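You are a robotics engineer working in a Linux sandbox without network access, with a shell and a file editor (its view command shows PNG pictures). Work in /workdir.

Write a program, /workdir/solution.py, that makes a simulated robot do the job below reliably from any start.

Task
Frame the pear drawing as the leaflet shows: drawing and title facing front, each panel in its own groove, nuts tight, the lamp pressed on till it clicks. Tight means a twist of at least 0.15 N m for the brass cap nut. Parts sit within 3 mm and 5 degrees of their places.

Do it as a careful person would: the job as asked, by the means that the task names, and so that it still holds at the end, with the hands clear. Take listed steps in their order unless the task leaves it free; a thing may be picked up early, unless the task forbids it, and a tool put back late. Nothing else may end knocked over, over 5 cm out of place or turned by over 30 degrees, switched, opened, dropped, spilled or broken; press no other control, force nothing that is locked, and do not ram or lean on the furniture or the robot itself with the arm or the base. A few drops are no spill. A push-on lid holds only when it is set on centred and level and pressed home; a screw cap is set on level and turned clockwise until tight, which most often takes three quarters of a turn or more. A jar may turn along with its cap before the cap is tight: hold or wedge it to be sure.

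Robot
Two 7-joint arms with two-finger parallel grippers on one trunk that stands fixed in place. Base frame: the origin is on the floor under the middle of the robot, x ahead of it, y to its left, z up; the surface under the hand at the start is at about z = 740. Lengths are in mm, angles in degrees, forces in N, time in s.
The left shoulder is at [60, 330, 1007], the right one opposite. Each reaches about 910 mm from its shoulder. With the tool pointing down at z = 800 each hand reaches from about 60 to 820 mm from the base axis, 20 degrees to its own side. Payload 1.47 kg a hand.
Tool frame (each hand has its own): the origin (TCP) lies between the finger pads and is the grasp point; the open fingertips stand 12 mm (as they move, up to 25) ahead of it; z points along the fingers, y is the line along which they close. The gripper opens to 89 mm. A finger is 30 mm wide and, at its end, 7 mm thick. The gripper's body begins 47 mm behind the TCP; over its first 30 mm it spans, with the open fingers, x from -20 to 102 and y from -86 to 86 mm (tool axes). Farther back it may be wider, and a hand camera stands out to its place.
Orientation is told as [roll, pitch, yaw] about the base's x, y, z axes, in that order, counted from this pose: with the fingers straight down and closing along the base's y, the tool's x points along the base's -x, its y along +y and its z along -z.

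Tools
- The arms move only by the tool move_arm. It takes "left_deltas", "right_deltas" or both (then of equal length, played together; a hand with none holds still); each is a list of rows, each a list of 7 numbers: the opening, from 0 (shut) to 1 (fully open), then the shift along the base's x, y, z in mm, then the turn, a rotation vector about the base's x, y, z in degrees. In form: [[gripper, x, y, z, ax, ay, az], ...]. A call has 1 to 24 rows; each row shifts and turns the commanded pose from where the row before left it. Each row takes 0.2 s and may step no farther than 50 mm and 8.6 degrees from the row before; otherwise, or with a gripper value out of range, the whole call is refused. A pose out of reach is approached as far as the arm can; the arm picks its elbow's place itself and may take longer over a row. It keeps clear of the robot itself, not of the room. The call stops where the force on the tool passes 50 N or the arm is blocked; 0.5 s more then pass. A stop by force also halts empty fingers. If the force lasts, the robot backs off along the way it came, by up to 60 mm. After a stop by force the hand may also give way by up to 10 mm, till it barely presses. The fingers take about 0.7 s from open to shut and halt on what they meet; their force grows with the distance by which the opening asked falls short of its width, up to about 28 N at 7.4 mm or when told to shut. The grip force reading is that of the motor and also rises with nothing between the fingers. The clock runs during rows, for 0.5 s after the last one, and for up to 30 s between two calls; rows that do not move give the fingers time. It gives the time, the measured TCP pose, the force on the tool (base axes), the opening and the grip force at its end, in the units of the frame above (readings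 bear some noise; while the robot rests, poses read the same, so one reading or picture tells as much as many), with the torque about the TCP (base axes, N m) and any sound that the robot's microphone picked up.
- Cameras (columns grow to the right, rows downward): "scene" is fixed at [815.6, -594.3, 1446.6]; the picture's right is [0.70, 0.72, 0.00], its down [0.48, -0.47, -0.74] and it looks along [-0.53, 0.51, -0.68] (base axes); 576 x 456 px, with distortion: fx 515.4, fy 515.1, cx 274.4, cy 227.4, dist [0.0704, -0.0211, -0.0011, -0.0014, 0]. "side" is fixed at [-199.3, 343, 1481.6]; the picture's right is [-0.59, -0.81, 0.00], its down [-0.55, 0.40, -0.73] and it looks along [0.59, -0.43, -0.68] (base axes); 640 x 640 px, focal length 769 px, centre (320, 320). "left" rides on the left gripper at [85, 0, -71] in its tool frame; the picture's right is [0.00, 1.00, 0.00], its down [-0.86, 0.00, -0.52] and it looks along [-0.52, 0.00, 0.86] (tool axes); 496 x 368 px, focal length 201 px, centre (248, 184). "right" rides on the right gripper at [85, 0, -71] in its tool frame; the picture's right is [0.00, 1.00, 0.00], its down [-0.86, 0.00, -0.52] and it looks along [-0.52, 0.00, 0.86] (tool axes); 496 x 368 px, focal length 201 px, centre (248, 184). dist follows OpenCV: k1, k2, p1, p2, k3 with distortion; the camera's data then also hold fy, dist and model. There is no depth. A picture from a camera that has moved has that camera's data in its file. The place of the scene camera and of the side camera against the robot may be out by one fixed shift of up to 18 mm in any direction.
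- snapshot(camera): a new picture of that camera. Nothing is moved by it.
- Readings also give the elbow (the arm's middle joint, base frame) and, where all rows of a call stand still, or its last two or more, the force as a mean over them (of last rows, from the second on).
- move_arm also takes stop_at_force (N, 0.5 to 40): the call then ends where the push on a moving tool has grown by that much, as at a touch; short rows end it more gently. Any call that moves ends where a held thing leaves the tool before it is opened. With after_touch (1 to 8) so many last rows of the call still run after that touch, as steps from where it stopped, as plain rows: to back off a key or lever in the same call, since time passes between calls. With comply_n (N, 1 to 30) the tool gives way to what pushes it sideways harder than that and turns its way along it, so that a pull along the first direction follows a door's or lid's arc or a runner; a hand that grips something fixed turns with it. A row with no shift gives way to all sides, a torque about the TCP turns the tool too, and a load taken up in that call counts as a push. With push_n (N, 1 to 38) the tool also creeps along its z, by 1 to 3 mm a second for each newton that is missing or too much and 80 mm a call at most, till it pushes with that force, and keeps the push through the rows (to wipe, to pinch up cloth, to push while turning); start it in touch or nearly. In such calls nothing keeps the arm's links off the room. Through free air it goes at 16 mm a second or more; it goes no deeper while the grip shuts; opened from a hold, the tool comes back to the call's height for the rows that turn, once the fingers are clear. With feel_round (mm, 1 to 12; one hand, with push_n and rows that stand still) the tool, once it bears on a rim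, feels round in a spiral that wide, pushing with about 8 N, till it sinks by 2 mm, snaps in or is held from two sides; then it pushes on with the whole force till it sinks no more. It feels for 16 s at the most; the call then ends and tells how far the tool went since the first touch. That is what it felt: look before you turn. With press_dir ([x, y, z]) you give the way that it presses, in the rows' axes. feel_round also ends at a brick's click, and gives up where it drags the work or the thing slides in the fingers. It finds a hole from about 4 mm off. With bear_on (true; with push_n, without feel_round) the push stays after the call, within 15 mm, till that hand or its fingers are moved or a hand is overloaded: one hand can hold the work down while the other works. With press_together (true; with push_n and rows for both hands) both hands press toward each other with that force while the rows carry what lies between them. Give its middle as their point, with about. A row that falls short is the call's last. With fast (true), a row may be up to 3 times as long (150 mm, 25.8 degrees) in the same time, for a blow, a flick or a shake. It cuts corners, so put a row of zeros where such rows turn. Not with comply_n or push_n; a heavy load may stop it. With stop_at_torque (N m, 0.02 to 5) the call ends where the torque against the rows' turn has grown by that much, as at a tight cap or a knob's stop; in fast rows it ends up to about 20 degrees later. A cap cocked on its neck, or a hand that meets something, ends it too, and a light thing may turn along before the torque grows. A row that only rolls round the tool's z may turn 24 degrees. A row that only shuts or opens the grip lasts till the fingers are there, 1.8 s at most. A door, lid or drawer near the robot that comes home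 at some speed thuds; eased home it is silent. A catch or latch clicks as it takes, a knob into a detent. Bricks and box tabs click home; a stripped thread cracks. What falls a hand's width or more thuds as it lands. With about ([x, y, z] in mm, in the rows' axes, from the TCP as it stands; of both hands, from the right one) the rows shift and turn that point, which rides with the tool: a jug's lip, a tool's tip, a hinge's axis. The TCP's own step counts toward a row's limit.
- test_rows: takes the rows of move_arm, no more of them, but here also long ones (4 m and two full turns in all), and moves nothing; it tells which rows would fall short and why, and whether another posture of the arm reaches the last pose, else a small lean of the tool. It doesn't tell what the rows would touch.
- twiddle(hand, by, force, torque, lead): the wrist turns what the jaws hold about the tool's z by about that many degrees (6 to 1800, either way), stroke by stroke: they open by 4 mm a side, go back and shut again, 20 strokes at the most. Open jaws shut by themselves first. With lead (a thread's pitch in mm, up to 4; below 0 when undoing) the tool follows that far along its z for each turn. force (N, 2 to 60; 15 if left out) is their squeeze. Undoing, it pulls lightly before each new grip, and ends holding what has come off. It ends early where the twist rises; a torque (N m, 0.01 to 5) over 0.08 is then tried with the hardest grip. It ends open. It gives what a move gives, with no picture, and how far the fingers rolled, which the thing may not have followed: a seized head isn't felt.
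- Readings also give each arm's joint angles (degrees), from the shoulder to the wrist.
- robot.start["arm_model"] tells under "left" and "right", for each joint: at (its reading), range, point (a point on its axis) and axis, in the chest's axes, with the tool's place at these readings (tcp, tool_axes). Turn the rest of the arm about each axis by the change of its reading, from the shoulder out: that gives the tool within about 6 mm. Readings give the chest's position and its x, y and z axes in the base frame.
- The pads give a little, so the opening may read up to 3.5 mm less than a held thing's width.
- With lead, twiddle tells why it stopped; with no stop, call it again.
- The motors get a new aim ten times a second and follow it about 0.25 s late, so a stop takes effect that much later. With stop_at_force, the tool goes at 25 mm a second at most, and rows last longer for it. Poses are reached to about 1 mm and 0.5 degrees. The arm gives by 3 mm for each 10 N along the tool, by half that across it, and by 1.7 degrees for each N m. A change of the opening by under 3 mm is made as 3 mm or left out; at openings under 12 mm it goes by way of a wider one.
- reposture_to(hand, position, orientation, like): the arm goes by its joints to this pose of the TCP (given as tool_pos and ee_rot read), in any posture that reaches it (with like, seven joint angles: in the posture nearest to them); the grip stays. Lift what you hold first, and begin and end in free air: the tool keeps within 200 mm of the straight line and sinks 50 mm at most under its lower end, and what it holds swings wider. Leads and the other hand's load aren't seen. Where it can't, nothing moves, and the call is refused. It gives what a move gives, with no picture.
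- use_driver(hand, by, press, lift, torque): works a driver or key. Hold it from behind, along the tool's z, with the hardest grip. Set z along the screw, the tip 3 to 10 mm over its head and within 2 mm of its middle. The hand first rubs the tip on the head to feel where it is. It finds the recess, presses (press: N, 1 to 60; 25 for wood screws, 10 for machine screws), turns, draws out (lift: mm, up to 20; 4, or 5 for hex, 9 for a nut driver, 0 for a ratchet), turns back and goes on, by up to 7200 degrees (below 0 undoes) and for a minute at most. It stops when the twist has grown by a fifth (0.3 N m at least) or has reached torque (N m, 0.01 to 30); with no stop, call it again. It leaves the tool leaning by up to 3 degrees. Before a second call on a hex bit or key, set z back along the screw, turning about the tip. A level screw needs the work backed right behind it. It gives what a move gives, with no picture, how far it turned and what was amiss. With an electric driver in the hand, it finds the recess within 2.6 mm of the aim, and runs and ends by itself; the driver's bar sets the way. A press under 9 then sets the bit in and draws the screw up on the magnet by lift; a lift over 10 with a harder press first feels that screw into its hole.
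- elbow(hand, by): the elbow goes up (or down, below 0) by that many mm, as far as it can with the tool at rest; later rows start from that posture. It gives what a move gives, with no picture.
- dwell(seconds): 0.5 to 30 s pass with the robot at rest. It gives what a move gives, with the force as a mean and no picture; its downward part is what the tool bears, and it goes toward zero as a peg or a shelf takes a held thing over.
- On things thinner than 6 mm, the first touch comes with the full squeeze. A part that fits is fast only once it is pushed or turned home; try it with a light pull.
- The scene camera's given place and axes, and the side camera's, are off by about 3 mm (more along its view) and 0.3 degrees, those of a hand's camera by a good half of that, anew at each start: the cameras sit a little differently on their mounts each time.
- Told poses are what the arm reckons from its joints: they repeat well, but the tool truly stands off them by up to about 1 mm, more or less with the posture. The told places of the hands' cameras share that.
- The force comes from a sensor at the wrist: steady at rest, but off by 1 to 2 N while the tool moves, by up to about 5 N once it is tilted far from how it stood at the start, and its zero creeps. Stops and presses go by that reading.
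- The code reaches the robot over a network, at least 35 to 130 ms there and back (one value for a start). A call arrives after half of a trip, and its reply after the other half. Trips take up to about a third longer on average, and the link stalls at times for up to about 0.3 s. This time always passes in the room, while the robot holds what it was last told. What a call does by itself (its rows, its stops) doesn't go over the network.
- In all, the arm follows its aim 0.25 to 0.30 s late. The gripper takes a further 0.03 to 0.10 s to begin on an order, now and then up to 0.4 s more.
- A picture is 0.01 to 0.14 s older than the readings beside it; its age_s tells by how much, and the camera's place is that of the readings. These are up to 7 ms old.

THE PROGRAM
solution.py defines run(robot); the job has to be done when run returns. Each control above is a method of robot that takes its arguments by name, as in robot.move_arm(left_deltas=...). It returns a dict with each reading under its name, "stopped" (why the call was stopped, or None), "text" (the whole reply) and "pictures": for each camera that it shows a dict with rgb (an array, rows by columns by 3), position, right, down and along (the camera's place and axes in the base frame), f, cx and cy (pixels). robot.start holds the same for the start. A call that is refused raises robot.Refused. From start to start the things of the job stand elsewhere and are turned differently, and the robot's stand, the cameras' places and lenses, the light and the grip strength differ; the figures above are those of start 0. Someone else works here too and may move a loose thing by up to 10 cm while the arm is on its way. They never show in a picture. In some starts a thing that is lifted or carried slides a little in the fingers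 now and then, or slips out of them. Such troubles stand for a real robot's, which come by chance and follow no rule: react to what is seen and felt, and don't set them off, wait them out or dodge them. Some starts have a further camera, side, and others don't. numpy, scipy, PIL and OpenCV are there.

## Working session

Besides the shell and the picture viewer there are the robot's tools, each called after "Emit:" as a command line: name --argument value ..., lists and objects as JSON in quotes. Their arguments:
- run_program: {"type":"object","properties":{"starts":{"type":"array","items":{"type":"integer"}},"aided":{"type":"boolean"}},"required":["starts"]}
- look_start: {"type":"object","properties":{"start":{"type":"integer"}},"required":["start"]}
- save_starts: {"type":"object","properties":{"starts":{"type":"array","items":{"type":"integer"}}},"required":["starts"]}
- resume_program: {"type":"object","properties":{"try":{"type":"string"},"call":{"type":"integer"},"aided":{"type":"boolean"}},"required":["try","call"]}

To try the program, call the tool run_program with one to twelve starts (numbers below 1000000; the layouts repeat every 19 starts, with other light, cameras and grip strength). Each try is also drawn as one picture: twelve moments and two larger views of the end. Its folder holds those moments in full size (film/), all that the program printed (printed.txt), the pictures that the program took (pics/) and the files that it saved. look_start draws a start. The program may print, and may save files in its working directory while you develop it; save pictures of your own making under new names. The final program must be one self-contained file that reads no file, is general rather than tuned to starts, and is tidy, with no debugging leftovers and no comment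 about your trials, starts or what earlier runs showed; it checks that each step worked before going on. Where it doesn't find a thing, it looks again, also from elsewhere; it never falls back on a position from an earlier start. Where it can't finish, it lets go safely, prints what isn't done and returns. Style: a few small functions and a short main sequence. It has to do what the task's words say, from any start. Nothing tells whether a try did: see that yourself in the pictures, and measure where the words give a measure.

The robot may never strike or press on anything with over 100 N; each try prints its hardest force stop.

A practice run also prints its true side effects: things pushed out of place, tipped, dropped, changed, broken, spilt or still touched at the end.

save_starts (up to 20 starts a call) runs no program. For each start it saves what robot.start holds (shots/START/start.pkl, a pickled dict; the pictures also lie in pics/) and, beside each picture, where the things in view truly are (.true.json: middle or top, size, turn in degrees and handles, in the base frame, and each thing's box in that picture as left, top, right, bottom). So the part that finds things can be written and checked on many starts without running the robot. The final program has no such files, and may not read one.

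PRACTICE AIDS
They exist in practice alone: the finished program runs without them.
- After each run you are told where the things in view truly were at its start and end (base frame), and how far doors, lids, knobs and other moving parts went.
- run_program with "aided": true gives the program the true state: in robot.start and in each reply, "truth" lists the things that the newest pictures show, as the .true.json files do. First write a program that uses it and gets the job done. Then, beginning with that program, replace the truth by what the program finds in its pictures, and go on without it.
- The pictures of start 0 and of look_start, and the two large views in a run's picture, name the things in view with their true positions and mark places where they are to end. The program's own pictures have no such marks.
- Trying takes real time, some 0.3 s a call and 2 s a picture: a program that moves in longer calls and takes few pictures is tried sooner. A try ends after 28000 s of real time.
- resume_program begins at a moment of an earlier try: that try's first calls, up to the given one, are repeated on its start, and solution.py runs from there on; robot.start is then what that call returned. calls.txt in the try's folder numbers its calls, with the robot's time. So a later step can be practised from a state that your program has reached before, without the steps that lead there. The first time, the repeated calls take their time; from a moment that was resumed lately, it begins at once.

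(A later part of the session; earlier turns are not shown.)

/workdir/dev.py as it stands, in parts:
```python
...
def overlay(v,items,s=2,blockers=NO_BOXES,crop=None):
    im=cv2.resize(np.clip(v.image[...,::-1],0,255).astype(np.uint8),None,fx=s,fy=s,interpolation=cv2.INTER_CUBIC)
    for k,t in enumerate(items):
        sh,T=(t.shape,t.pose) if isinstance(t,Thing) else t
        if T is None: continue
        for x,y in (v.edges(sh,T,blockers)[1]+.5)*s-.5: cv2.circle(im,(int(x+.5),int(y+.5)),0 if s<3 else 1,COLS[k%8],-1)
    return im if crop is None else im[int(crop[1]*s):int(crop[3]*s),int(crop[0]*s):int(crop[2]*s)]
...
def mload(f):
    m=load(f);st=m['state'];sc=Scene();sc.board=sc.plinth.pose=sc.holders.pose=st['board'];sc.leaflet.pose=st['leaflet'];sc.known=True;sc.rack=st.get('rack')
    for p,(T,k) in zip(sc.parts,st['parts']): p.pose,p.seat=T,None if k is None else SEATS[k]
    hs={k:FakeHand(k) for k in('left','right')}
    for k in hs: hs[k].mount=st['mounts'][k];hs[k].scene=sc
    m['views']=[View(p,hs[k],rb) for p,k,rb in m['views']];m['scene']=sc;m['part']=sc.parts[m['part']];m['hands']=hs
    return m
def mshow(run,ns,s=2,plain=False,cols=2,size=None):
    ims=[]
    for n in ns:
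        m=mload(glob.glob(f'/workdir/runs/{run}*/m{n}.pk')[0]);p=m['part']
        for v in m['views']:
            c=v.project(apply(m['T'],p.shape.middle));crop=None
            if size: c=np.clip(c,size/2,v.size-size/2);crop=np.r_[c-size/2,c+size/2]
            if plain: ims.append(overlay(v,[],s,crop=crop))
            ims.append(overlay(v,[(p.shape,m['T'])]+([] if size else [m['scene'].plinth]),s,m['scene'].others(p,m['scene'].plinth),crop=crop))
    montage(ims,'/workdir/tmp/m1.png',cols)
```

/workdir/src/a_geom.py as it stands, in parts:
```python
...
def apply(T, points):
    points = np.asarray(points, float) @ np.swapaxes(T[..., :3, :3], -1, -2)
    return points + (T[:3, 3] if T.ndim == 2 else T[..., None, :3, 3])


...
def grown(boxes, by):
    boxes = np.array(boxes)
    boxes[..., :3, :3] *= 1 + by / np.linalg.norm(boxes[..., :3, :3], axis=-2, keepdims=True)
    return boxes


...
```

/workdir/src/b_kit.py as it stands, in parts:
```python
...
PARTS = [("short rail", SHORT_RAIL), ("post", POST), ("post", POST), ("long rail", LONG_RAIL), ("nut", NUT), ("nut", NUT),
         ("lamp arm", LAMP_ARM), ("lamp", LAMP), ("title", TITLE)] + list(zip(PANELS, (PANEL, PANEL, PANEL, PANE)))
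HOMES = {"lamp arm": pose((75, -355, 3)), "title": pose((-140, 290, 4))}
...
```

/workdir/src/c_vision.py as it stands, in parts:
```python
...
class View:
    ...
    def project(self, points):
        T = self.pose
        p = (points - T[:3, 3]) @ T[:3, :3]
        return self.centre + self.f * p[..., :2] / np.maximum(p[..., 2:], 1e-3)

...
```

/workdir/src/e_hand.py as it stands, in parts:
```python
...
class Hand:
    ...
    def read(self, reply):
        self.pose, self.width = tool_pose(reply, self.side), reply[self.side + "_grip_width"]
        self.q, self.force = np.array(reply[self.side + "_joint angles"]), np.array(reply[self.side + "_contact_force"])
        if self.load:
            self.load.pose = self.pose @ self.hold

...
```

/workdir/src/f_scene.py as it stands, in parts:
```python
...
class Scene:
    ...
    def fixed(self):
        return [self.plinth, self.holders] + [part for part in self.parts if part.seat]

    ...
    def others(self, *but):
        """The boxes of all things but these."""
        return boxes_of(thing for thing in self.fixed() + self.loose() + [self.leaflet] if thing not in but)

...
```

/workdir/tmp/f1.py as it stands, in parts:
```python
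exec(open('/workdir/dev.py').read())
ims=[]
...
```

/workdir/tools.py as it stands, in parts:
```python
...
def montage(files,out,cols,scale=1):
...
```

```bash
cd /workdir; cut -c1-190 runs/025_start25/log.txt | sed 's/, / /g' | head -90
```

```text
    48 #25 survey 10 [500.3 5.5] [('short rail' [370.0 115.0 755.0]) ('post' [329.0 -343.0 758.0]) ('post' [610.0 -209.0 844.0]) ('long rail' [348.0 -168.0 755.0]) ('nut' [
    48 #25 PLAN short rail right c15 w40 lean 3/0 tip[0.0 -0.0 5.0] to short rail [505.0 6.0 768.0] (1s real 75)
    78 #28   seen [0.2 0.8 0.2 -0.0 -0.0 -0.1] support 0.85
   100 #40   meas d [-0.1 -1.4 -2.6 -0.2 -0.1 -0.1] goal [0.0 0.2 0.2] off [0.0 -1.0 32.1 0.2 -0.4 -0.0] sup [0.46 0.31]
   102 #43   meas d [0.1 0.4 -0.9 -0.7 0.0 0.2] goal [-0.0 0.2 0.1] off [0.1 -0.3 15.1 -1.0 0.4 0.2] sup [0.53 0.37]
   105 #46   meas d [0.3 -0.3 1.2 -0.0 0.0 -0.1] goal [-0.1 0.2 0.1] off [-0.2 0.1 0.3 -0.2 -0.2 -0.2] sup [0.43 0.39]
   108 #50   meas d [-0.0 -0.0 -1.9 -0.0 -1.2 -0.1] goal [-0.0 0.2 0.3] off [-0.2 0.1 -1.8 -0.2 -1.4 -0.3] sup [0.76 0.47]
   108 #50 PLAN post left c16 w22 lean 30/30 tip[-7.0 0.0 109.0] to post [505.0 112.0 754.0] (2s real 128)
   130 #56   seen [-1.6 -0.0 0.3 0.2 0.2 -0.5] support 0.73
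   147 #67   meas d [0.1 1.4 -0.9 0.3 0.0 -0.0] goal [-0.1 -0.1 0.0] off [0.0 1.1 41.8 0.1 0.2 -0.1] sup [0.43 0.36]
   149 #70   meas d [0.4 -0.4 0.6 -0.1 -0.1 -0.0] goal [0.0 -0.1 -0.0] off [-0.3 -0.1 21.7 0.1 0.2 -0.0] sup [0.31 0.46]
   152 #73   meas d [-0.1 -0.3 -0.1 0.0 0.1 0.0] goal [-0.0 0.0 -0.1] off [0.2 -0.5 0.2 0.1 0.3 0.1] sup [0.38 0.47]
   156 #77   meas d [0.3 0.4 -1.0 -0.2 -0.5 0.3] goal [0.0 0.1 0.2] off [0.4 -0.2 -1.1 -0.2 -0.2 0.4] sup [0.64 0.45]
   156 #77 PLAN post right c23 w40 lean 15/75 tip[0.0 2.0 96.0] to post [506.0 -101.0 754.0] (0s real 176)
   162 #80   seen [-1.2 -0.4 0.6 -0.4 -0.2 -0.1] support 0.71
   178 #91   meas d [0.2 1.1 -0.1 0.2 -0.3 0.0] goal [-0.1 0.3 -0.4] off [0.9 -0.4 41.2 0.1 -0.4 0.4] sup [0.64 0.27]
   180 #94   meas d [0.4 0.3 -0.4 0.0 0.0 -0.0] goal [-0.0 0.3 -0.2] off [0.2 -0.0 22.1 0.2 0.0 -0.1] sup [0.68 0.28]
   183 #97   meas d [0.0 -0.5 0.2 -0.4 0.0 -0.1] goal [-0.1 0.2 -0.2] off [-0.4 0.0 11.6 -0.1 0.2 0.1] sup [0.62 0.18]
   184 #100   meas d [-0.2 0.1 0.2 0.4 -0.0 0.1] goal [-0.0 0.3 -0.2] off [-1.1 0.3 26.0 0.3 0.2 -0.3] sup [0.67 0.3]
   185 #103   meas d [-0.1 0.0 -0.3 -0.0 0.0 -0.0] goal [-0.1 0.3 -0.3] off [1.0 0.8 22.4 0.1 -0.3 0.3] sup [0.67 0.21]
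   188 #106   meas d [0.2 -0.4 0.1 -0.3 0.0 -0.0] goal [-0.0 0.3 -0.2] off [-0.3 -0.4 11.6 -0.6 0.4 -0.3] sup [0.63 0.21]
   190 #109   meas d [0.0 0.5 0.4 0.4 0.0 0.1] goal [-0.1 0.3 -0.3] off [-0.3 -0.4 26.6 -0.2 0.3 -0.3] sup [0.69 0.29]
   191 #112   meas d [-0.1 0.0 -0.3 -0.0 -0.0 0.0] goal [-0.1 0.2 -0.2] off [0.7 0.2 21.4 0.2 -0.3 0.2] sup [0.69 0.27]
   194 #115   meas d [-0.2 0.4 -1.2 -0.1 0.0 -0.1] goal [-0.0 0.1 -0.4] off [-0.4 0.3 -0.8 -0.1 0.1 0.2] sup [0.67 0.19]
   198 #119   meas d [0.3 -0.3 1.3 -0.2 -0.3 -0.6] goal [-0.0 -0.1 -0.4] off [-0.1 0.2 0.5 -0.3 -0.3 -0.4] sup [0.63 0.63]
   198 #119 PLAN backing board left c15 w3 lean 2/0 tip[0.0 0.0 114.0] to backing board [517.0 6.0 784.0] (0s real 239)
   203 #122   seen [-0.3 -0.1 0.1 -0.1 0.7 -0.2] support 0.90
   219 #133   meas d [0.3 -0.8 1.4 0.4 0.2 0.2] goal [0.2 0.0 0.0] off [1.3 -0.5 176.5 0.2 0.2 0.2] sup [0.66 0.61]
   221 #136   meas d [-0.2 -0.3 -1.0 -0.2 0.1 -0.1] goal [0.1 0.0 0.0] off [-0.7 -0.3 153.4 -0.1 0.3 0.0] sup [0.62 0.64]
   230 #140   meas d [-0.3 3.9 -2.4 1.5 -0.0 -0.1] goal [0.1 0.0 -0.0] off [-0.4 3.3 13.1 1.3 -0.1 -0.1] sup [0.24 0.72]
   233 #144   meas d [0.4 -3.3 -17.2 -1.3 0.3 0.0] goal [0.1 0.0 0.1] off [-0.0 -0.0 -4.1 -0.0 0.2 -0.1] sup [0.61 0.83]
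   233 #144 PLAN pear drawing left c21 w3 lean 0/0 tip[0.0 0.0 135.0] to pear drawing [509.0 6.0 784.0] (0s real 311)
   239 #147   seen [-0.4 -0.7 -0.0 -0.3 -0.4 0.2] support 0.75
   254 #158   meas d [0.8 1.4 2.2 0.4 0.1 0.1] goal [0.1 -0.0 -0.1] off [2.1 2.7 175.9 0.8 -0.2 0.4] sup [0.43 0.51]
   256 #161   meas d [0.1 -0.2 -2.8 -0.1 0.1 -0.1] goal [-0.0 0.0 -0.1] off [-0.1 -0.1 152.6 -0.4 0.2 -0.1] sup [0.55 0.66]
   265 #165   meas d [-0.2 -0.9 0.5 -0.3 -0.1 0.2] goal [0.1 0.1 -0.1] off [-0.5 -0.5 16.9 -0.1 -0.1 0.1] sup [0.56 0.64]
   268 #169   meas d [0.8 0.3 -15.1 0.3 0.5 -0.1] goal [0.1 0.2 -0.1] off [0.2 -0.2 1.9 0.2 0.5 0.0] sup [0.84 0.82]
   278 #175 PLAN window mount left c21 w3 lean 1/0 tip[0.0 0.0 135.0] to window mount [502.0 6.0 784.0] (0s real 394)
   284 #178   seen [2.3 -0.2 0.2 0.1 -0.5 0.1] support 0.90
   299 #189   meas d [0.5 0.2 -0.9 0.2 0.0 -0.0] goal [0.2 0.0 -0.1] off [0.6 -0.8 172.4 -0.1 -0.3 -0.0] sup [0.09 0.71]
   301 #192   meas d [0.1 -1.6 -1.0 -0.7 0.2 0.2] goal [0.1 0.0 -0.1] off [0.5 -1.6 153.8 -0.7 0.0 0.2] sup [0.62 0.65]
   310 #196   meas d [0.2 1.0 -2.7 0.6 -0.2 -0.0] goal [0.0 0.1 -0.2] off [0.2 0.6 13.0 0.4 -0.3 0.2] sup [0.64 0.59]
   313 #200   meas d [0.4 -1.1 -12.2 -0.1 0.2 0.0] goal [0.1 0.1 -0.0] off [0.5 -0.5 0.7 0.3 -0.0 0.2] sup [0.75 0.84]
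   313 #200 PLAN clear pane left c21 w3 lean 1/0 tip[0.0 0.0 135.0] to clear pane [494.0 5.0 784.0] (0s real 466)
   319 #203   seen [0.3 -0.1 0.1 0.0 -0.2 0.3] support 0.55
   334 #214   meas d [0.4 -0.6 -12.9 -0.3 0.1 0.0] goal [0.1 0.1 -0.1] off [1.3 -0.3 160.9 -0.3 -0.2 0.2] sup [0.38 0.43]
   335 #217   meas d [1.0 -0.6 4.6 -0.3 -0.1 0.1] goal [0.1 0.0 -0.1] off [0.3 -0.2 159.7 0.0 0.1 -0.1] sup [0.57 0.45]
   340 #220   meas d [-0.7 -0.5 3.0 -0.1 0.0 -0.0] goal [0.2 0.1 -0.1] off [0.9 -0.3 120.4 0.6 -0.4 -0.2] sup [0.42 0.15]
   342 #223   meas d [0.6 -1.4 2.8 -0.3 -0.1 -0.0] goal [0.2 0.1 -0.1] off [0.3 -2.6 160.0 0.1 -0.4 -0.4] sup [0.39 0.34]
   343 #226   meas d [-3.8 -1.5 -0.9 -0.8 0.7 0.1] goal [0.2 0.1 -0.0] off [-4.1 -1.4 155.1 -0.6 0.8 0.3] sup [0.25 0.25]
   349 #229   meas d [2.9 0.1 0.0 0.1 -0.6 -0.2] goal [0.4 0.2 -0.0] off [3.7 -4.6 94.8 0.4 -1.1 -0.3] sup [0.16 0.06]
   351 #232   meas d [-1.9 -7.8 4.1 -0.2 0.3 0.0] goal [0.3 0.1 -0.0] off [2.2 -11.5 162.2 0.1 -0.7 -0.3] sup [0.22 0.35]
   353 #235   meas d [1.4 8.5 6.9 -0.4 -0.3 -0.1] goal [0.2 0.1 -0.1] off [1.8 9.0 161.7 -0.2 -0.4 -0.0] sup [0.28 0.35]
   363 #239   meas d [0.2 0.2 0.2 0.1 -0.1 0.3] goal [0.1 0.1 -0.1] off [-0.0 -2.7 21.9 1.0 -0.4 -0.0] sup [0.25 0.06]
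   366 #242   meas d [0.2 -7.8 4.8 -0.2 -0.2 -0.2] goal [0.2 -0.0 -0.0] off [-0.4 -8.6 158.9 -0.3 -0.1 0.1] sup [0.04 0.43]
   368 #245   meas d [0.2 -0.7 6.2 0.1 0.2 0.0] goal [0.1 -0.0 -0.0] off [1.3 -1.7 161.0 -0.3 0.0 0.1] sup [0.32 0.34]
   378 #249   meas d [-0.6 10.3 -22.5 -0.2 -0.1 0.1] goal [0.2 0.1 -0.1] off [-1.1 4.1 6.3 0.7 -0.3 -0.4] sup [0.18 0.63]
   382 #252   meas d [1.0 -1.5 2.5 -0.8 -0.0 0.1] goal [0.3 0.1 -0.0] off [0.2 6.9 159.4 0.1 -0.2 -0.1] sup [0.33 0.38]
   383 #255   meas d [0.1 -9.8 4.6 0.1 -0.1 -0.1] goal [0.3 0.0 -0.0] off [0.0 -9.9 159.4 0.2 -0.3 -0.2] sup [0.29 0.47]
   393 #259   meas d [-0.9 3.9 -10.6 -0.7 0.2 0.1] goal [0.1 0.0 -0.0] off [-1.5 5.2 6.7 -0.2 0.2 -0.0] sup [0.2 0.69]
   397 #262   meas d [0.7 6.1 0.5 0.7 -0.0 -0.1] goal [0.2 -0.2 0.1] off [-0.9 10.4 158.2 -0.0 0.3 -0.2] sup [0.35 0.38]
   399 #265   meas d [0.2 -18.0 4.0 -0.5 -0.0 -0.0] goal [0.2 -0.3 0.1] off [0.5 -18.7 159.7 -0.8 -0.3 0.3] sup [0.36 0.44]
   409 #269   meas d [1.1 11.2 -6.9 0.1 -0.4 -0.5] goal [0.2 0.0 -0.1] off [1.5 11.4 8.6 0.5 -0.3 -0.7] sup [0.41 0.67]
   413 #272   meas d [-1.0 -1.7 1.3 -0.5 0.4 0.6] goal [0.2 0.0 -0.0] off [0.8 9.1 160.4 -0.1 0.2 -0.2] sup [0.41 0.4]
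   415 #275   meas d [-1.5 1.9 2.7 0.6 0.3 -0.4] goal [0.2 0.0 -0.1] off [-1.1 1.6 158.2 0.5 0.3 -0.6] sup [0.12 0.33]
   424 #279   meas d [1.5 -2.4 -7.6 -1.2 -0.2 0.3] goal [0.1 0.0 -0.0] off [1.4 -0.1 8.4 -0.9 -0.4 0.6] sup [0.42 0.68]
   428 #283   meas d [-1.4 -0.0 0.3 0.3 0.6 -0.2] goal [0.4 0.0 0.0] off [-0.2 -0.1 8.6 -0.6 0.3 0.4] sup [0.6 0.76]
   459 #302 PLAN long rail left c15 w40 lean 3/0 tip[0.0 -0.0 5.0] to long rail [505.0 6.0 933.0] (0s real 847)
   466 #305   seen [-0.1 1.6 -0.1 0.4 -0.2 0.3] support 0.80
   487 #317   meas d [0.8 -0.5 -0.4 0.3 0.0 -0.0] goal [0.1 0.2 -0.1] off [1.4 0.1 52.6 0.2 -0.2 0.1] sup [0.65 0.51]
   489 #320   meas d [-0.4 0.5 0.3 -0.2 0.0 0.0] goal [0.1 0.3 -0.1] off [1.5 -0.1 48.1 0.2 -0.5 0.1] sup [0.51 0.64]
   490 #323   meas d [0.1 0.5 0.4 -0.7 -0.3 0.3] goal [0.0 -0.2 0.0] off [1.6 1.3 46.9 -0.6 -0.6 0.4] sup [0.48 0.55]
   492 #326   meas d [0.1 -0.3 -0.2 0.1 0.0 -0.0] goal [-0.0 -0.2 0.0] off [-0.0 0.7 37.9 -0.9 0.1 0.3] sup [0.47 0.54]
   493 #329   meas d [0.0 -0.3 -0.2 0.1 0.1 -0.1] goal [-0.0 -0.2 0.0] off [1.0 -0.9 33.2 0.1 -0.1 -0.2] sup [0.54 0.6]
   497 #332   meas d [-0.2 -9.4 3.4 -13.8 0.3 0.1] goal [0.0 -0.1 -0.1] off [-0.9 -9.7 1.1 -14.2 0.3 -0.1] sup [0.22 0.5]
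   498 #335   meas d [-0.1 0.7 -0.3 -0.2 0.1 0.0] goal [0.0 -0.0 0.0] off [-0.6 -8.6 35.2 -13.9 0.2 -0.1] sup [0.38 0.46]
   500 #338   meas d [0.1 7.5 -0.3 -0.1 -0.0 -0.1] goal [-0.0 0.0 -0.0] off [0.5 7.7 33.7 0.1 0.0 0.2] sup [0.42 0.52]
   504 #341   meas d [-0.1 -0.2 0.4 -1.5 -0.1 -0.2] goal [-0.0 -0.0 0.0] off [-0.1 -0.7 -2.1 -1.8 -0.1 0.0] sup [0.16 0.18]
   506 #344   meas d [-0.1 0.7 -0.1 0.9 0.0 -0.1] goal [-0.0 0.0 -0.0] off [-0.8 -0.1 36.0 -0.5 0.0 -0.1] sup [0.19 0.24]
   507 #347   meas d [-0.3 -0.3 0.2 0.4 0.0 0.3] goal [-0.0 0.0 -0.0] off [0.5 -0.2 33.7 0.4 -0.1 0.2] sup [0.21 0.27]
   511 #350   meas d [0.5 0.1 0.4 0.4 -0.0 -0.3] goal [-0.0 0.0 -0.0] off [1.1 0.5 -1.6 0.1 -0.1 -0.6] sup [0.17 0.21]
   514 #354   meas d [-1.1 -0.8 -0.4 0.5 -0.5 0.2] goal [0.1 -0.0 0.0] off [-0.1 -0.1 -2.0 0.6 -0.6 -0.4] sup [0.16 0.17]
   514 #354 PLAN nut right c5 w24 lean 0/0 tip[0.0 0.0 3.0] to nut [506.0 -100.0 949.0] (3s real 951)
   528 #358   seen [-0.9 0.1 0.5 0.0 0.0 0.0] support 0.52
   549 #370   meas d [-1.1 -0.7 -0.2 0.0 -0.0 0.0] goal [0.0 -0.0 0.0] off [-1.4 -0.8 36.8 -0.1 -0.3 -0.2] sup [0.31 0.34]
   552 #373   meas d [-1.0 -0.8 -0.7 -0.0 -0.0 0.0] goal [-0.0 0.2 -0.0] off [-0.4 -0.1 15.7 0.0 0.2 0.4] sup [0.26 0.5]
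   554 #376   meas d [-0.4 0.0 -0.8 0.0 0.0 0.0] goal [-0.1 -0.3 -0.0] off [0.8 0.8 9.2 0.1 -0.0 -0.1] sup [0.26 0.46]
   556 #379   meas d [0.4 -0.1 0.6 -0.0 -0.0 -0.0] goal [-0.2 -0.1 -0.0] off [0.1 0.0 20.9 0.0 -0.1 -0.1] sup [0.3 0.47]
   557 #382   meas d [-0.3 -0.2 -0.2 -0.0 0.0 0.0] goal [-0.2 -0.1 -0.0] off [-0.2 -0.3 17.4 -0.0 0.0 -0.1] sup [0.29 0.53]
   560 #385   meas d [-0.3 0.1 -0.5 0.0 0.0 0.0] goal [-0.1 -0.3 -0.0] off [0.2 1.3 9.0 -0.0 -0.3 -0.0] sup [0.26 0.45]
```

View /workdir/runs/025_start25/film.png

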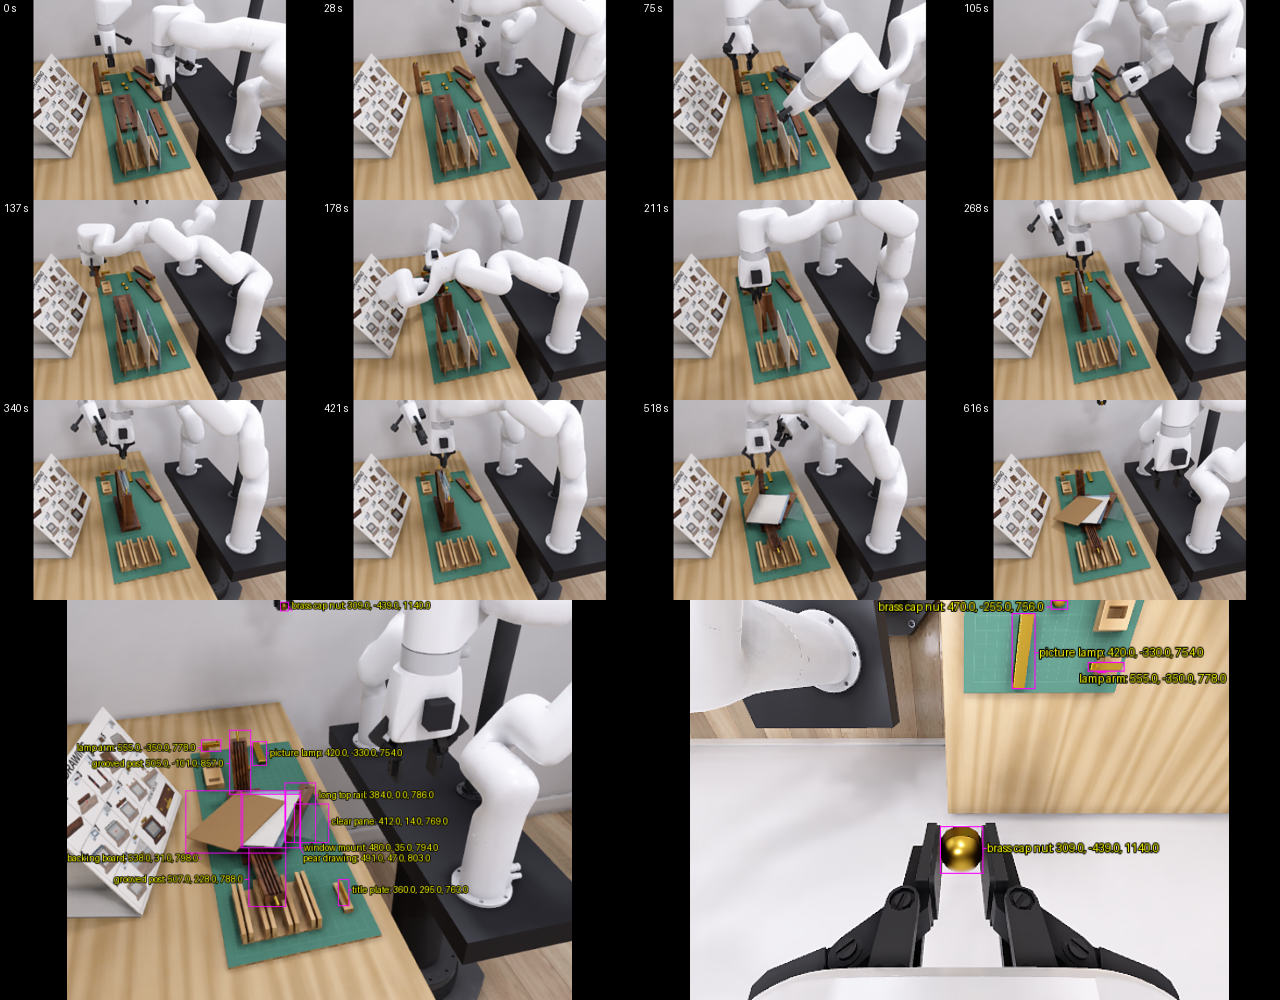

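```bash
cd /workdir && cat > tmp/s.py <<'E'
exec(open('/workdir/dev.py').read())
run=sys.argv[1];ims=[]
size=int(sys.argv[2]);ks=[int(k) for k in sys.argv[3]]
for n in sys.argv[4:]:
    m=mload(glob.glob(f'/workdir/runs/{run}/m{n}.pk')[0]);p=m['part']
    for k in ks:
        if k>=len(m['views']): continue
        v=m['views'][k];c=v.project(apply(m['T'],p.shape.middle));c=np.clip(c,size/2,v.size-size/2);crop=np.r_[c-size/2,c+size/2]
        for it in ([],[(p.shape,m['T'])]+[t for t in m['scene'].fixed() if t.name in('post','plinth','long rail','lamp arm')]):
            im=cv2.resize(overlay(v,it,450/size,grown(m['scene'].others(p),-.3),crop=crop),(450,450));cv2.putText(im,n,(3,18),0,.6,(0,0,255),2);ims.append(im)
montage(ims,'/workdir/tmp/m1.png',4)
E
python tmp/s.py 025_start25 260 1 214 217 220 223 229 239 249 283; sed -n '/#214/,/#302/p' runs/025_start25/calls.log | cut -c1-150 | head -5; awk '{n=substr($2,2)+0} n>=210 && n<=302' runs/025_start25/calls.log | sed 's/, / /g; s/q \[[^]]*\]//' | cut -c1-150
```

```text
   334 #211 r move_arm 1  [563.4 -106.3 1101.9] [-43.4 -12.0 -169.7] F [-0.1 -0.6 2.8] w 52.4   
   335 #215 l move_arm 2 8 [493.8 4.7 1111.4] [0.2 -0.6 89.9] F [0.4 -0.4 -0.5] w 2.7   
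   340 #218 l move_arm 24 10 [493.7 3.1 1069.1] [-0.3 -1.3 89.8] F [0.4 -0.9 1.4] w 2.7  stopped in row 19 (left hand): the force on the tool changed 
   342 #221 l move_arm 4  [492.8 3.0 1105.9] [-0.2 -1.0 89.7] F [0.3 -0.6 -1.1] w 2.7   
   343 #224 l move_arm 2 8 [493.6 5.5 1102.0] [0.3 -1.1 90.2] F [0.2 -0.5 -1.0] w 2.7   
   349 #227 l move_arm 24 10 [495.0 -0.3 1041.7] [-1.0 -2.0 89.8] F [0.3 -2.1 0.8] w 2.7  stopped in row 23 (left hand): the force on the tool changed
   351 #230 l move_arm 7  [495.2 0.8 1104.9] [-1.0 -1.9 89.8] F [0.3 -0.3 -0.9] w 2.7   
   353 #233 l move_arm 3 8 [495.0 12.5 1097.5] [-0.4 -2.0 90.2] F [0.4 -0.5 -1.2] w 2.7   
   358 #236 l move_arm 24 10 [493.8 0.1 1028.1] [-0.2 -2.7 90.0] F [-0.1 -3.5 4.9] w 2.7   
   363 #237 l move_arm 18 10 [493.0 -2.3 957.4] [-0.3 -3.1 89.9] F [0.1 -8.0 5.8] w 2.7   
   366 #240 l move_arm 14  [493.6 2.2 1089.7] [0.1 -2.1 90.2] F [0.0 -0.9 -1.1] w 2.7   
   368 #243 l move_arm 2 8 [494.8 10.0 1085.6] [0.0 -2.0 90.2] F [0.3 -0.9 -0.9] w 2.7   
   374 #246 l move_arm 24 10 [493.7 10.5 1010.9] [0.1 -2.4 89.9] F [0.0 -4.3 2.7] w 2.7   
   378 #247 l move_arm 17 10 [492.5 2.9 953.4] [-0.2 -3.1 89.6] F [0.4 -8.2 0.2] w 2.7  stopped in row 17 (left hand): the force on the tool changed b
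   382 #250 l move_arm 16  [493.4 7.0 1104.2] [-0.1 -3.2 89.8] F [0.6 -1.2 -1.0] w 2.7   
   383 #253 l move_arm 2 8 [493.0 -0.2 1099.5] [-0.1 -3.2 89.8] F [0.7 -0.8 -1.1] w 2.7   
   389 #256 l move_arm 24 10 [493.6 9.9 1029.1] [0.3 -3.2 89.8] F [0.6 -0.9 -0.8] w 2.7   
   393 #257 l move_arm 18 10 [493.3 9.9 957.5] [0.3 -3.6 89.8] F [0.5 -3.0 0.9] w 2.7   
   397 #260 l move_arm 16  [493.6 9.9 1108.6] [0.4 -3.2 89.8] F [0.6 -1.0 -1.2] w 2.7   
   399 #263 l move_arm 3 8 [493.2 -0.4 1106.2] [-0.2 -2.9 90.4] F [0.4 -1.1 -0.8] w 2.7   
   405 #266 l move_arm 24 10 [495.0 15.7 1038.3] [0.2 -3.8 89.8] F [0.2 -0.8 -0.7] w 2.7   
   409 #267 l move_arm 19 10 [494.3 15.8 962.1] [0.2 -4.0 89.8] F [0.5 -1.3 -0.2] w 2.7   
   413 #270 l move_arm 16  [494.9 15.5 1112.5] [0.3 -3.9 89.7] F [0.5 -1.0 -1.3] w 2.7   
   415 #273 l move_arm 3 8 [494.2 6.4 1107.6] [0.2 -3.8 89.7] F [0.2 -0.9 -0.8] w 2.7   
   421 #276 l move_arm 24 10 [493.4 7.6 1029.2] [-0.3 -3.5 90.6] F [0.0 -0.9 -1.0] w 2.7   
   424 #277 l move_arm 16 10 [493.7 7.7 965.4] [-0.3 -3.6 90.6] F [0.4 -0.6 -1.1] w 2.7   
   426 #280 l move_arm 1  [493.7 7.5 966.4] [-0.3 -3.6 90.6] F [0.5 -1.4 1.6] w 15.0   
   428 #281 l move_arm 6  [493.3 3.9 1025.3] [-0.3 -3.5 90.5] F [0.6 -1.1 0.0] w 15.0   
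   429 #284 l move_arm 1  [493.3 4.9 1025.4] [-0.3 -3.5 90.6] F [0.2 -0.9 -0.1] w 0.0   
   432 #285 l move_arm 13  [500.9 7.7 999.0] [-1.2 0.4 90.1] F [1.5 5.9 19.5] w 0.0   
   433 #286 l move_arm 1  [497.2 6.6 999.4] [-0.9 0.1 90.6] F [1.9 10.7 30.1] w 0.0   
   435 #287 l move_arm 24 8 [499.4 6.0 999.0] [-1.7 0.3 90.7] F [0.7 -0.7 0.7] w 0.0  stopped in row 5 (left hand): the force on the tool changed by a
   436 #288 l move_arm 1  [494.0 5.7 1003.7] [0.4 -0.2 90.0] F [0.3 -0.7 0.0] w 0.0   
   436 #289 l move_arm 1  [495.6 5.5 999.6] [-0.3 0.6 90.1] F [0.4 -0.2 4.8] w 0.0   
   439 #290 l move_arm 24 16 [499.2 5.3 999.1] [-1.6 0.6 90.3] F [0.4 -1.1 1.5] w 0.0  stopped in row 9 (left hand): the force on the tool changed by 
   439 #291 l move_arm 1  [494.4 5.6 1003.3] [0.1 0.2 90.0] F [0.4 -0.6 0.2] w 0.0   
   440 #292 l move_arm 1  [496.0 5.5 999.7] [-0.2 0.3 90.1] F [0.7 0.2 5.6] w 0.0   
   443 #293 l move_arm 24 24 [500.2 5.1 999.1] [-2.1 0.9 90.4] F [0.6 -0.7 0.9] w 0.0  stopped in row 12 (left hand): the force on the tool changed by
   444 #294 l move_arm 1  [494.2 5.1 1003.3] [0.4 0.0 89.7] F [0.7 -0.8 0.1] w 0.0   
   445 #295 l move_arm 1  [495.7 6.1 999.3] [-0.4 0.2 90.2] F [0.5 -0.2 5.2] w 0.0   
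   449 #296 l move_arm 24 31 [503.9 5.4 998.5] [-2.9 0.8 90.5] F [0.0 -0.9 1.2] w 0.0  stopped in row 16 (left hand): the force on the tool changed by
   450 #297 l move_arm 1  [494.9 6.2 1002.6] [0.0 0.1 90.0] F [0.3 -0.5 0.2] w 0.0   
   450 #298 l move_arm 1  [493.7 4.9 995.0] [0.0 0.1 90.0] F [0.4 -0.6 0.2] w 0.0   
   456 #299 l move_arm 24 38 [494.1 4.7 949.6] [-0.1 0.1 90.0] F [0.3 -0.6 1.8] w 0.0   
   457 #300 l move_arm 5 38 [496.8 3.8 948.5] [-1.1 0.6 90.1] F [1.7 0.3 11.9] w 0.0   
   458 #301 l move_arm 1  [491.5 6.4 955.9] [1.0 -0.7 89.8] F [0.3 -0.8 0.3] w 0.0   
   459 #302 l move_arm 2  [494.2 5.1 1006.6] [0.1 0.1 89.9] F [0.7 -0.5 0.5] w 0.0   
```

View /workdir/tmp/m1.png

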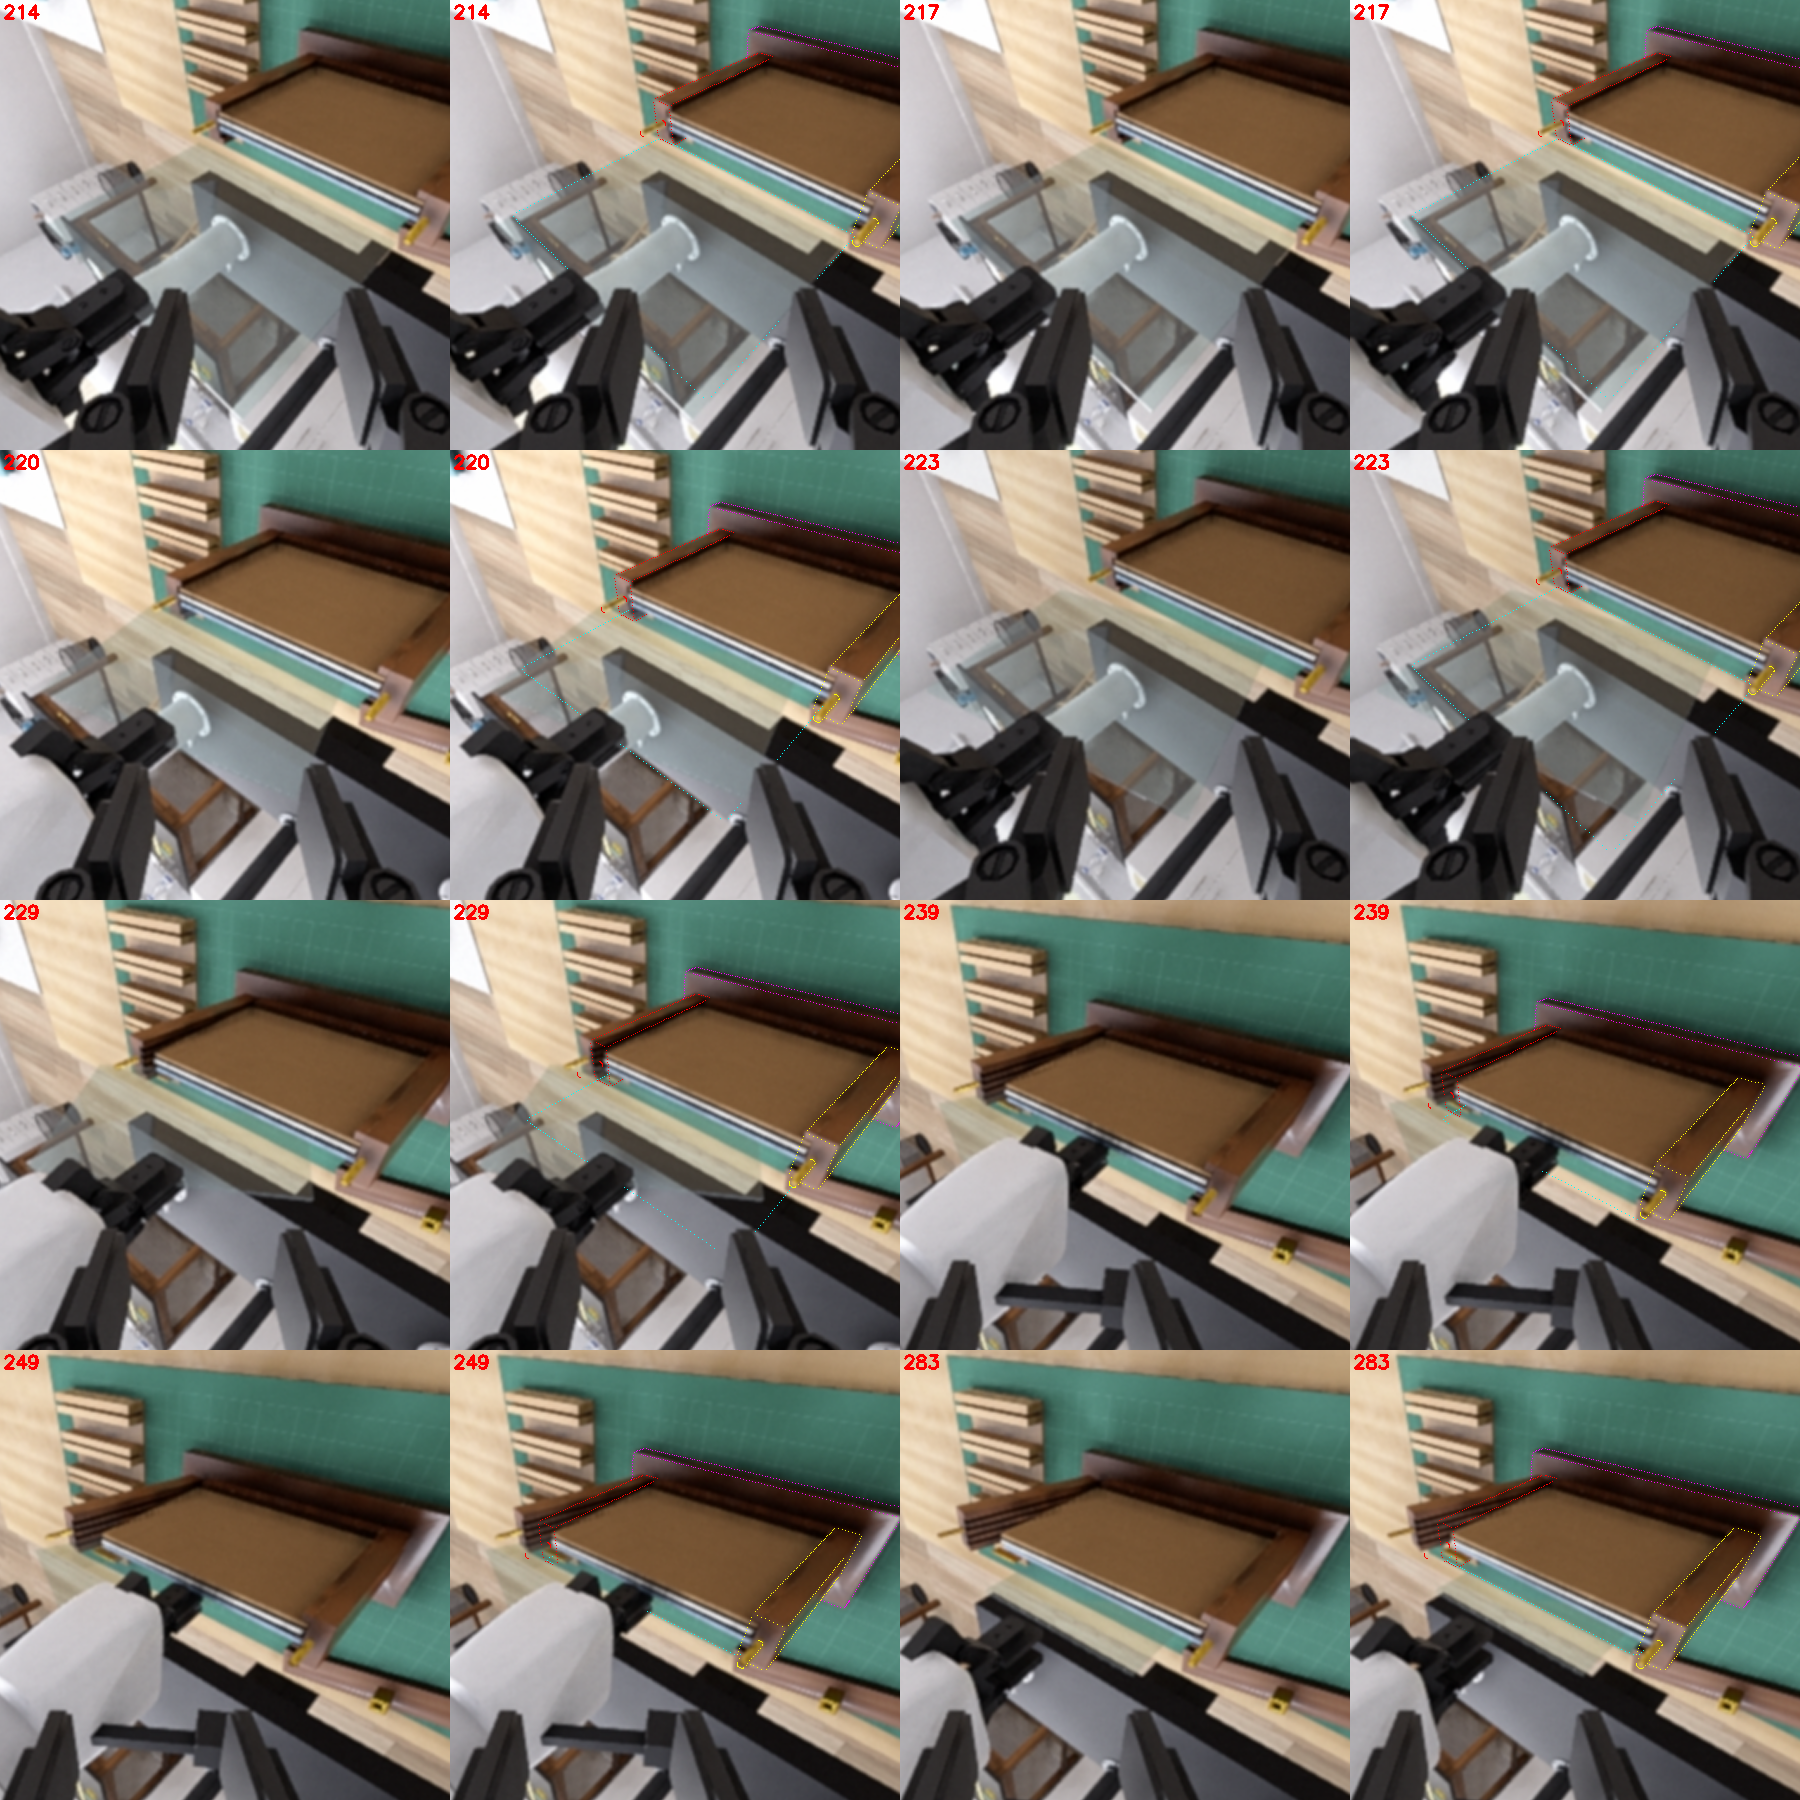

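```bash
cd /workdir && sed 's/, / /g; s/meas //; s/goal \[[^]]*\] //' runs/025_start22/log.txt | cut -c1-170 | awk 'NR<=62'
```

```text
    58 #27 survey 10 [451.1 104.2] [('short rail' [303.0 138.0 754.0]) ('post' [416.0 -102.0 778.0]) ('post' [576.0 34.0 756.0]) ('long rail' [308.0 -121.0 754.0]) ('nut'
    58 #27 PLAN short rail right c18 w40 lean 9/0 tip[0.0 0.0 11.0] to short rail [456.0 104.0 768.0] (0s real 88)
    93 #30   seen [1.3 1.5 1.9 0.1 0.0 0.1] support 0.70
    99 #34 >>> Trouble: the fingers missed the short rail
   147 #56 survey 8 [450.8 105.2] [('short rail' [292.0 141.0 754.0]) ('post' [416.0 -102.0 778.0]) ('post' [576.0 33.0 756.0]) ('long rail' [308.0 -121.0 753.0]) ('nut' 
   147 #56 PLAN short rail right c16 w40 lean 2/0 tip[0.0 0.0 8.0] to short rail [456.0 105.0 768.0] (0s real 165)
   172 #59   seen [-0.2 2.5 0.7 -0.3 -0.0 0.2] support 0.83
   187 #70   d [-0.0 -2.1 0.0 -0.2 -0.1 0.0] off [-0.1 -1.1 34.9 -0.1 -0.1 0.3] sup [0.7 0.37]
   189 #73   d [0.2 0.3 0.2 -0.1 0.0 0.1] off [-0.3 0.5 16.2 0.2 0.1 -0.1] sup [0.66 0.42]
   192 #76   d [0.3 0.2 -0.1 -0.1 0.0 -0.1] off [0.0 -0.3 1.3 -0.1 0.5 -0.1] sup [0.57 0.43]
   196 #80   d [0.0 0.8 -0.9 -0.1 -0.1 0.1] off [-0.2 0.4 0.2 -0.2 0.4 -0.0] sup [0.57 0.65]
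   196 #80 PLAN post left c17 w40 lean 29/60 tip[0.0 -12.0 90.0] to post [456.0 212.0 754.0] (2s real 210)
   210 #85   seen [0.6 0.9 1.2 -0.3 0.0 0.3] support 0.74
   236 #97   d [0.5 3.1 0.9 0.7 -0.1 -0.0] off [0.8 1.9 42.8 0.7 -0.2 -0.4] sup [0.36 0.35]
   238 #100   d [0.1 -1.3 -0.3 -0.7 -0.1 0.0] off [0.5 -0.5 22.1 -0.7 0.1 0.2] sup [0.52 0.39]
   241 #103   d [0.1 -0.4 -0.2 -0.3 0.1 0.0] off [-0.2 -0.7 -0.0 -0.1 0.1 0.2] sup [0.51 0.47]
   246 #107   d [0.2 1.1 0.8 0.1 -0.0 0.5] off [-0.2 0.4 1.0 0.0 0.1 0.7] sup [0.76 0.44]
   246 #107 PLAN post right c26 w40 lean 18/75 tip[0.0 4.0 78.0] to post [456.0 -1.0 754.0] (0s real 276)
   262 #113   seen [0.2 1.3 -0.7 0.2 0.1 0.0] support 0.66
   283 #127   d [0.5 -0.2 0.1 0.3 0.0 0.0] off [1.0 -0.4 41.5 0.1 0.2 0.0] sup [0.57 0.35]
   285 #130   d [-0.0 0.4 0.3 0.2 0.1 0.0] off [-0.5 1.2 22.3 0.3 0.2 0.0] sup [0.52 0.41]
   288 #133   d [-0.2 -0.6 0.1 -0.3 0.0 0.0] off [-0.4 0.0 0.7 0.1 0.1 0.1] sup [0.56 0.39]
   292 #137   d [0.8 -0.0 -0.2 -0.3 -0.0 0.2] off [0.4 -0.1 0.5 -0.1 0.1 0.3] sup [0.57 0.33]
   292 #137 PLAN backing board left c15 w3 lean 1/0 tip[0.0 0.0 114.0] to backing board [467.0 105.0 784.0] (1s real 338)
   299 #140   seen [-0.3 0.0 -0.2 -0.1 -0.3 -0.1] support 0.85
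   316 #151   d [-0.2 1.0 0.3 0.1 0.3 0.2] off [0.1 0.4 174.5 -0.2 0.1 0.1] sup [0.68 0.65]
   318 #154   d [-0.2 -1.2 -0.5 -0.7 -0.0 -0.1] off [-0.2 -0.1 154.3 -0.3 0.3 -0.0] sup [0.72 0.65]
   322 #157   d [1.2 -25.7 5.6 -11.3 -0.3 -0.1] off [2.2 -27.6 133.4 -12.2 -0.4 -0.2] sup [0.46 0.51]
   324 #160   d [-0.9 1.9 -0.5 -0.5 0.1 0.0] off [-0.4 -24.5 159.0 -12.0 0.0 -0.1] sup [0.36 0.56]
   325 #163   d [-0.1 -0.9 -0.9 -0.7 0.0 -0.3] off [0.9 -1.3 154.2 -0.9 -0.3 -0.2] sup [0.32 0.56]
   335 #167   d [0.6 -1.2 -3.0 -0.2 -0.2 0.0] off [-0.4 -0.7 13.0 0.1 -0.0 0.1] sup [0.3 0.67]
   338 #171   d [1.8 0.8 -12.3 -0.5 -0.4 0.4] off [1.4 -0.1 0.8 -0.4 -0.5 0.5] sup [0.64 0.61]
   338 #171 PLAN pear drawing left c21 w3 lean 0/0 tip[0.0 0.0 135.0] to pear drawing [460.0 105.0 784.0] (0s real 429)
   344 #174   seen [0.1 -0.2 -0.0 0.2 0.1 -0.4] support 0.36
   358 #185   d [0.7 2.5 -4.6 -0.4 0.0 -0.0] off [1.9 2.4 169.0 -0.6 -0.5 0.2] sup [0.38 0.61]
   360 #188   d [-0.3 -0.7 -0.3 -0.3 0.1 -0.1] off [-1.5 -0.3 154.9 -0.1 0.4 0.1] sup [0.47 0.58]
   370 #192   d [-0.1 -0.0 1.1 0.4 -0.1 0.2] off [0.4 0.6 16.8 0.5 -0.1 -0.1] sup [0.5 0.65]
   373 #196   d [-0.8 -0.7 -14.8 -0.4 0.6 0.2] off [-0.4 -0.1 2.1 0.1 0.5 0.1] sup [0.76 0.8]
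   382 #202 PLAN window mount left c21 w3 lean 1/0 tip[0.0 0.0 135.0] to window mount [452.0 105.0 784.0] (0s real 512)
   387 #205   seen [-0.0 -0.0 0.1 -0.0 0.2 -0.0] support 0.85
   402 #216   d [0.1 0.9 -0.4 -0.4 0.1 0.1] off [-0.4 1.6 174.3 -0.3 0.4 0.5] sup [0.51 0.69]
   404 #219   d [0.0 -1.4 -0.7 -0.2 0.1 -0.2] off [-0.3 -0.9 154.0 -0.3 -0.0 -0.1] sup [0.5 0.64]
   414 #223   d [0.3 -4.3 17.3 -1.0 -0.2 -0.0] off [0.4 -4.3 33.3 -1.3 -0.1 -0.1] sup [0.55 0.62]
   418 #226   d [0.1 4.6 -15.3 1.1 -0.1 0.2] off [0.6 -0.0 144.7 -0.2 -0.2 0.1] sup [0.47 0.64]
   419 #229   d [-0.8 -0.2 -2.1 -0.2 0.3 -0.1] off [-0.5 0.3 152.5 -0.3 0.1 -0.0] sup [0.48 0.62]
   423 #232   d [-0.5 -22.2 4.5 -8.3 0.1 -0.2] off [0.5 -24.1 137.8 -8.8 -0.1 -0.2] sup [0.35 0.43]
   425 #235   d [0.4 0.4 0.2 -0.0 -0.1 0.1] off [-0.2 -22.6 160.1 -8.5 -0.1 -0.1] sup [0.41 0.52]
   426 #238   d [0.7 -0.6 0.8 -0.4 -0.3 -0.0] off [1.6 -0.2 156.0 -0.2 -0.4 -0.1] sup [0.42 0.54]
   430 #241   d [-0.0 -20.9 1.9 -8.9 -0.1 -0.1] off [-1.1 -23.1 135.3 -9.8 0.1 -0.2] sup [0.18 0.6]
   432 #244   d [-0.1 -2.1 0.3 -1.3 0.2 0.2] off [-1.3 -23.2 159.7 -10.0 0.1 -0.0] sup [0.46 0.68]
   434 #247   d [0.7 1.1 0.7 0.6 -0.2 -0.0] off [1.0 -0.4 155.8 0.2 -0.1 0.4] sup [0.47 0.61]
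   438 #250   d [-0.6 31.2 1.6 14.6 0.1 -0.0] off [0.7 31.4 127.7 15.6 -0.2 -0.3] sup [0.52 0.67]
   440 #253   d [0.2 0.2 0.3 -0.1 0.0 0.0] off [1.3 31.7 162.1 15.3 -0.2 -0.3] sup [0.61 0.63]
   442 #256   d [0.5 1.4 0.1 0.6 -0.2 0.0] off [0.4 1.1 155.0 0.6 -0.3 0.0] sup [0.28 0.64]
   452 #260   d [-0.3 7.4 -3.8 1.4 0.1 0.0] off [-0.7 7.2 12.0 1.4 0.2 -0.0] sup [0.49 0.55]
   456 #263   d [-0.2 -8.0 2.2 -1.7 0.1 -0.0] off [-1.0 -0.4 161.4 -0.3 0.2 -0.1] sup [0.6 0.63]
   457 #266   d [0.1 0.3 -0.0 0.1 0.1 0.0] off [-0.3 0.4 154.9 -0.2 0.2 -0.1] sup [0.61 0.64]
   460 #269   d [-0.3 0.1 0.0 0.0 0.1 -0.0] off [1.7 -1.9 148.3 -0.5 0.1 0.0] sup [0.52 0.67]
   462 #272   d [0.1 1.2 1.2 0.9 -0.1 0.0] off [1.6 0.5 160.2 0.9 0.2 -0.0] sup [0.5 0.6]
   464 #275   d [-0.2 -0.9 -0.8 -0.6 0.1 0.1] off [-0.3 -1.2 154.7 -0.9 0.3 0.0] sup [0.49 0.64]
   473 #279   d [0.6 3.6 -2.1 1.4 -0.2 -0.2] off [-0.2 4.8 13.4 1.4 -0.2 -0.0] sup [0.57 0.6]
   477 #282   d [0.2 -4.1 1.7 -1.7 0.0 0.1] off [-1.2 0.9 160.3 -0.3 -0.2 0.0] sup [0.32 0.67]
```

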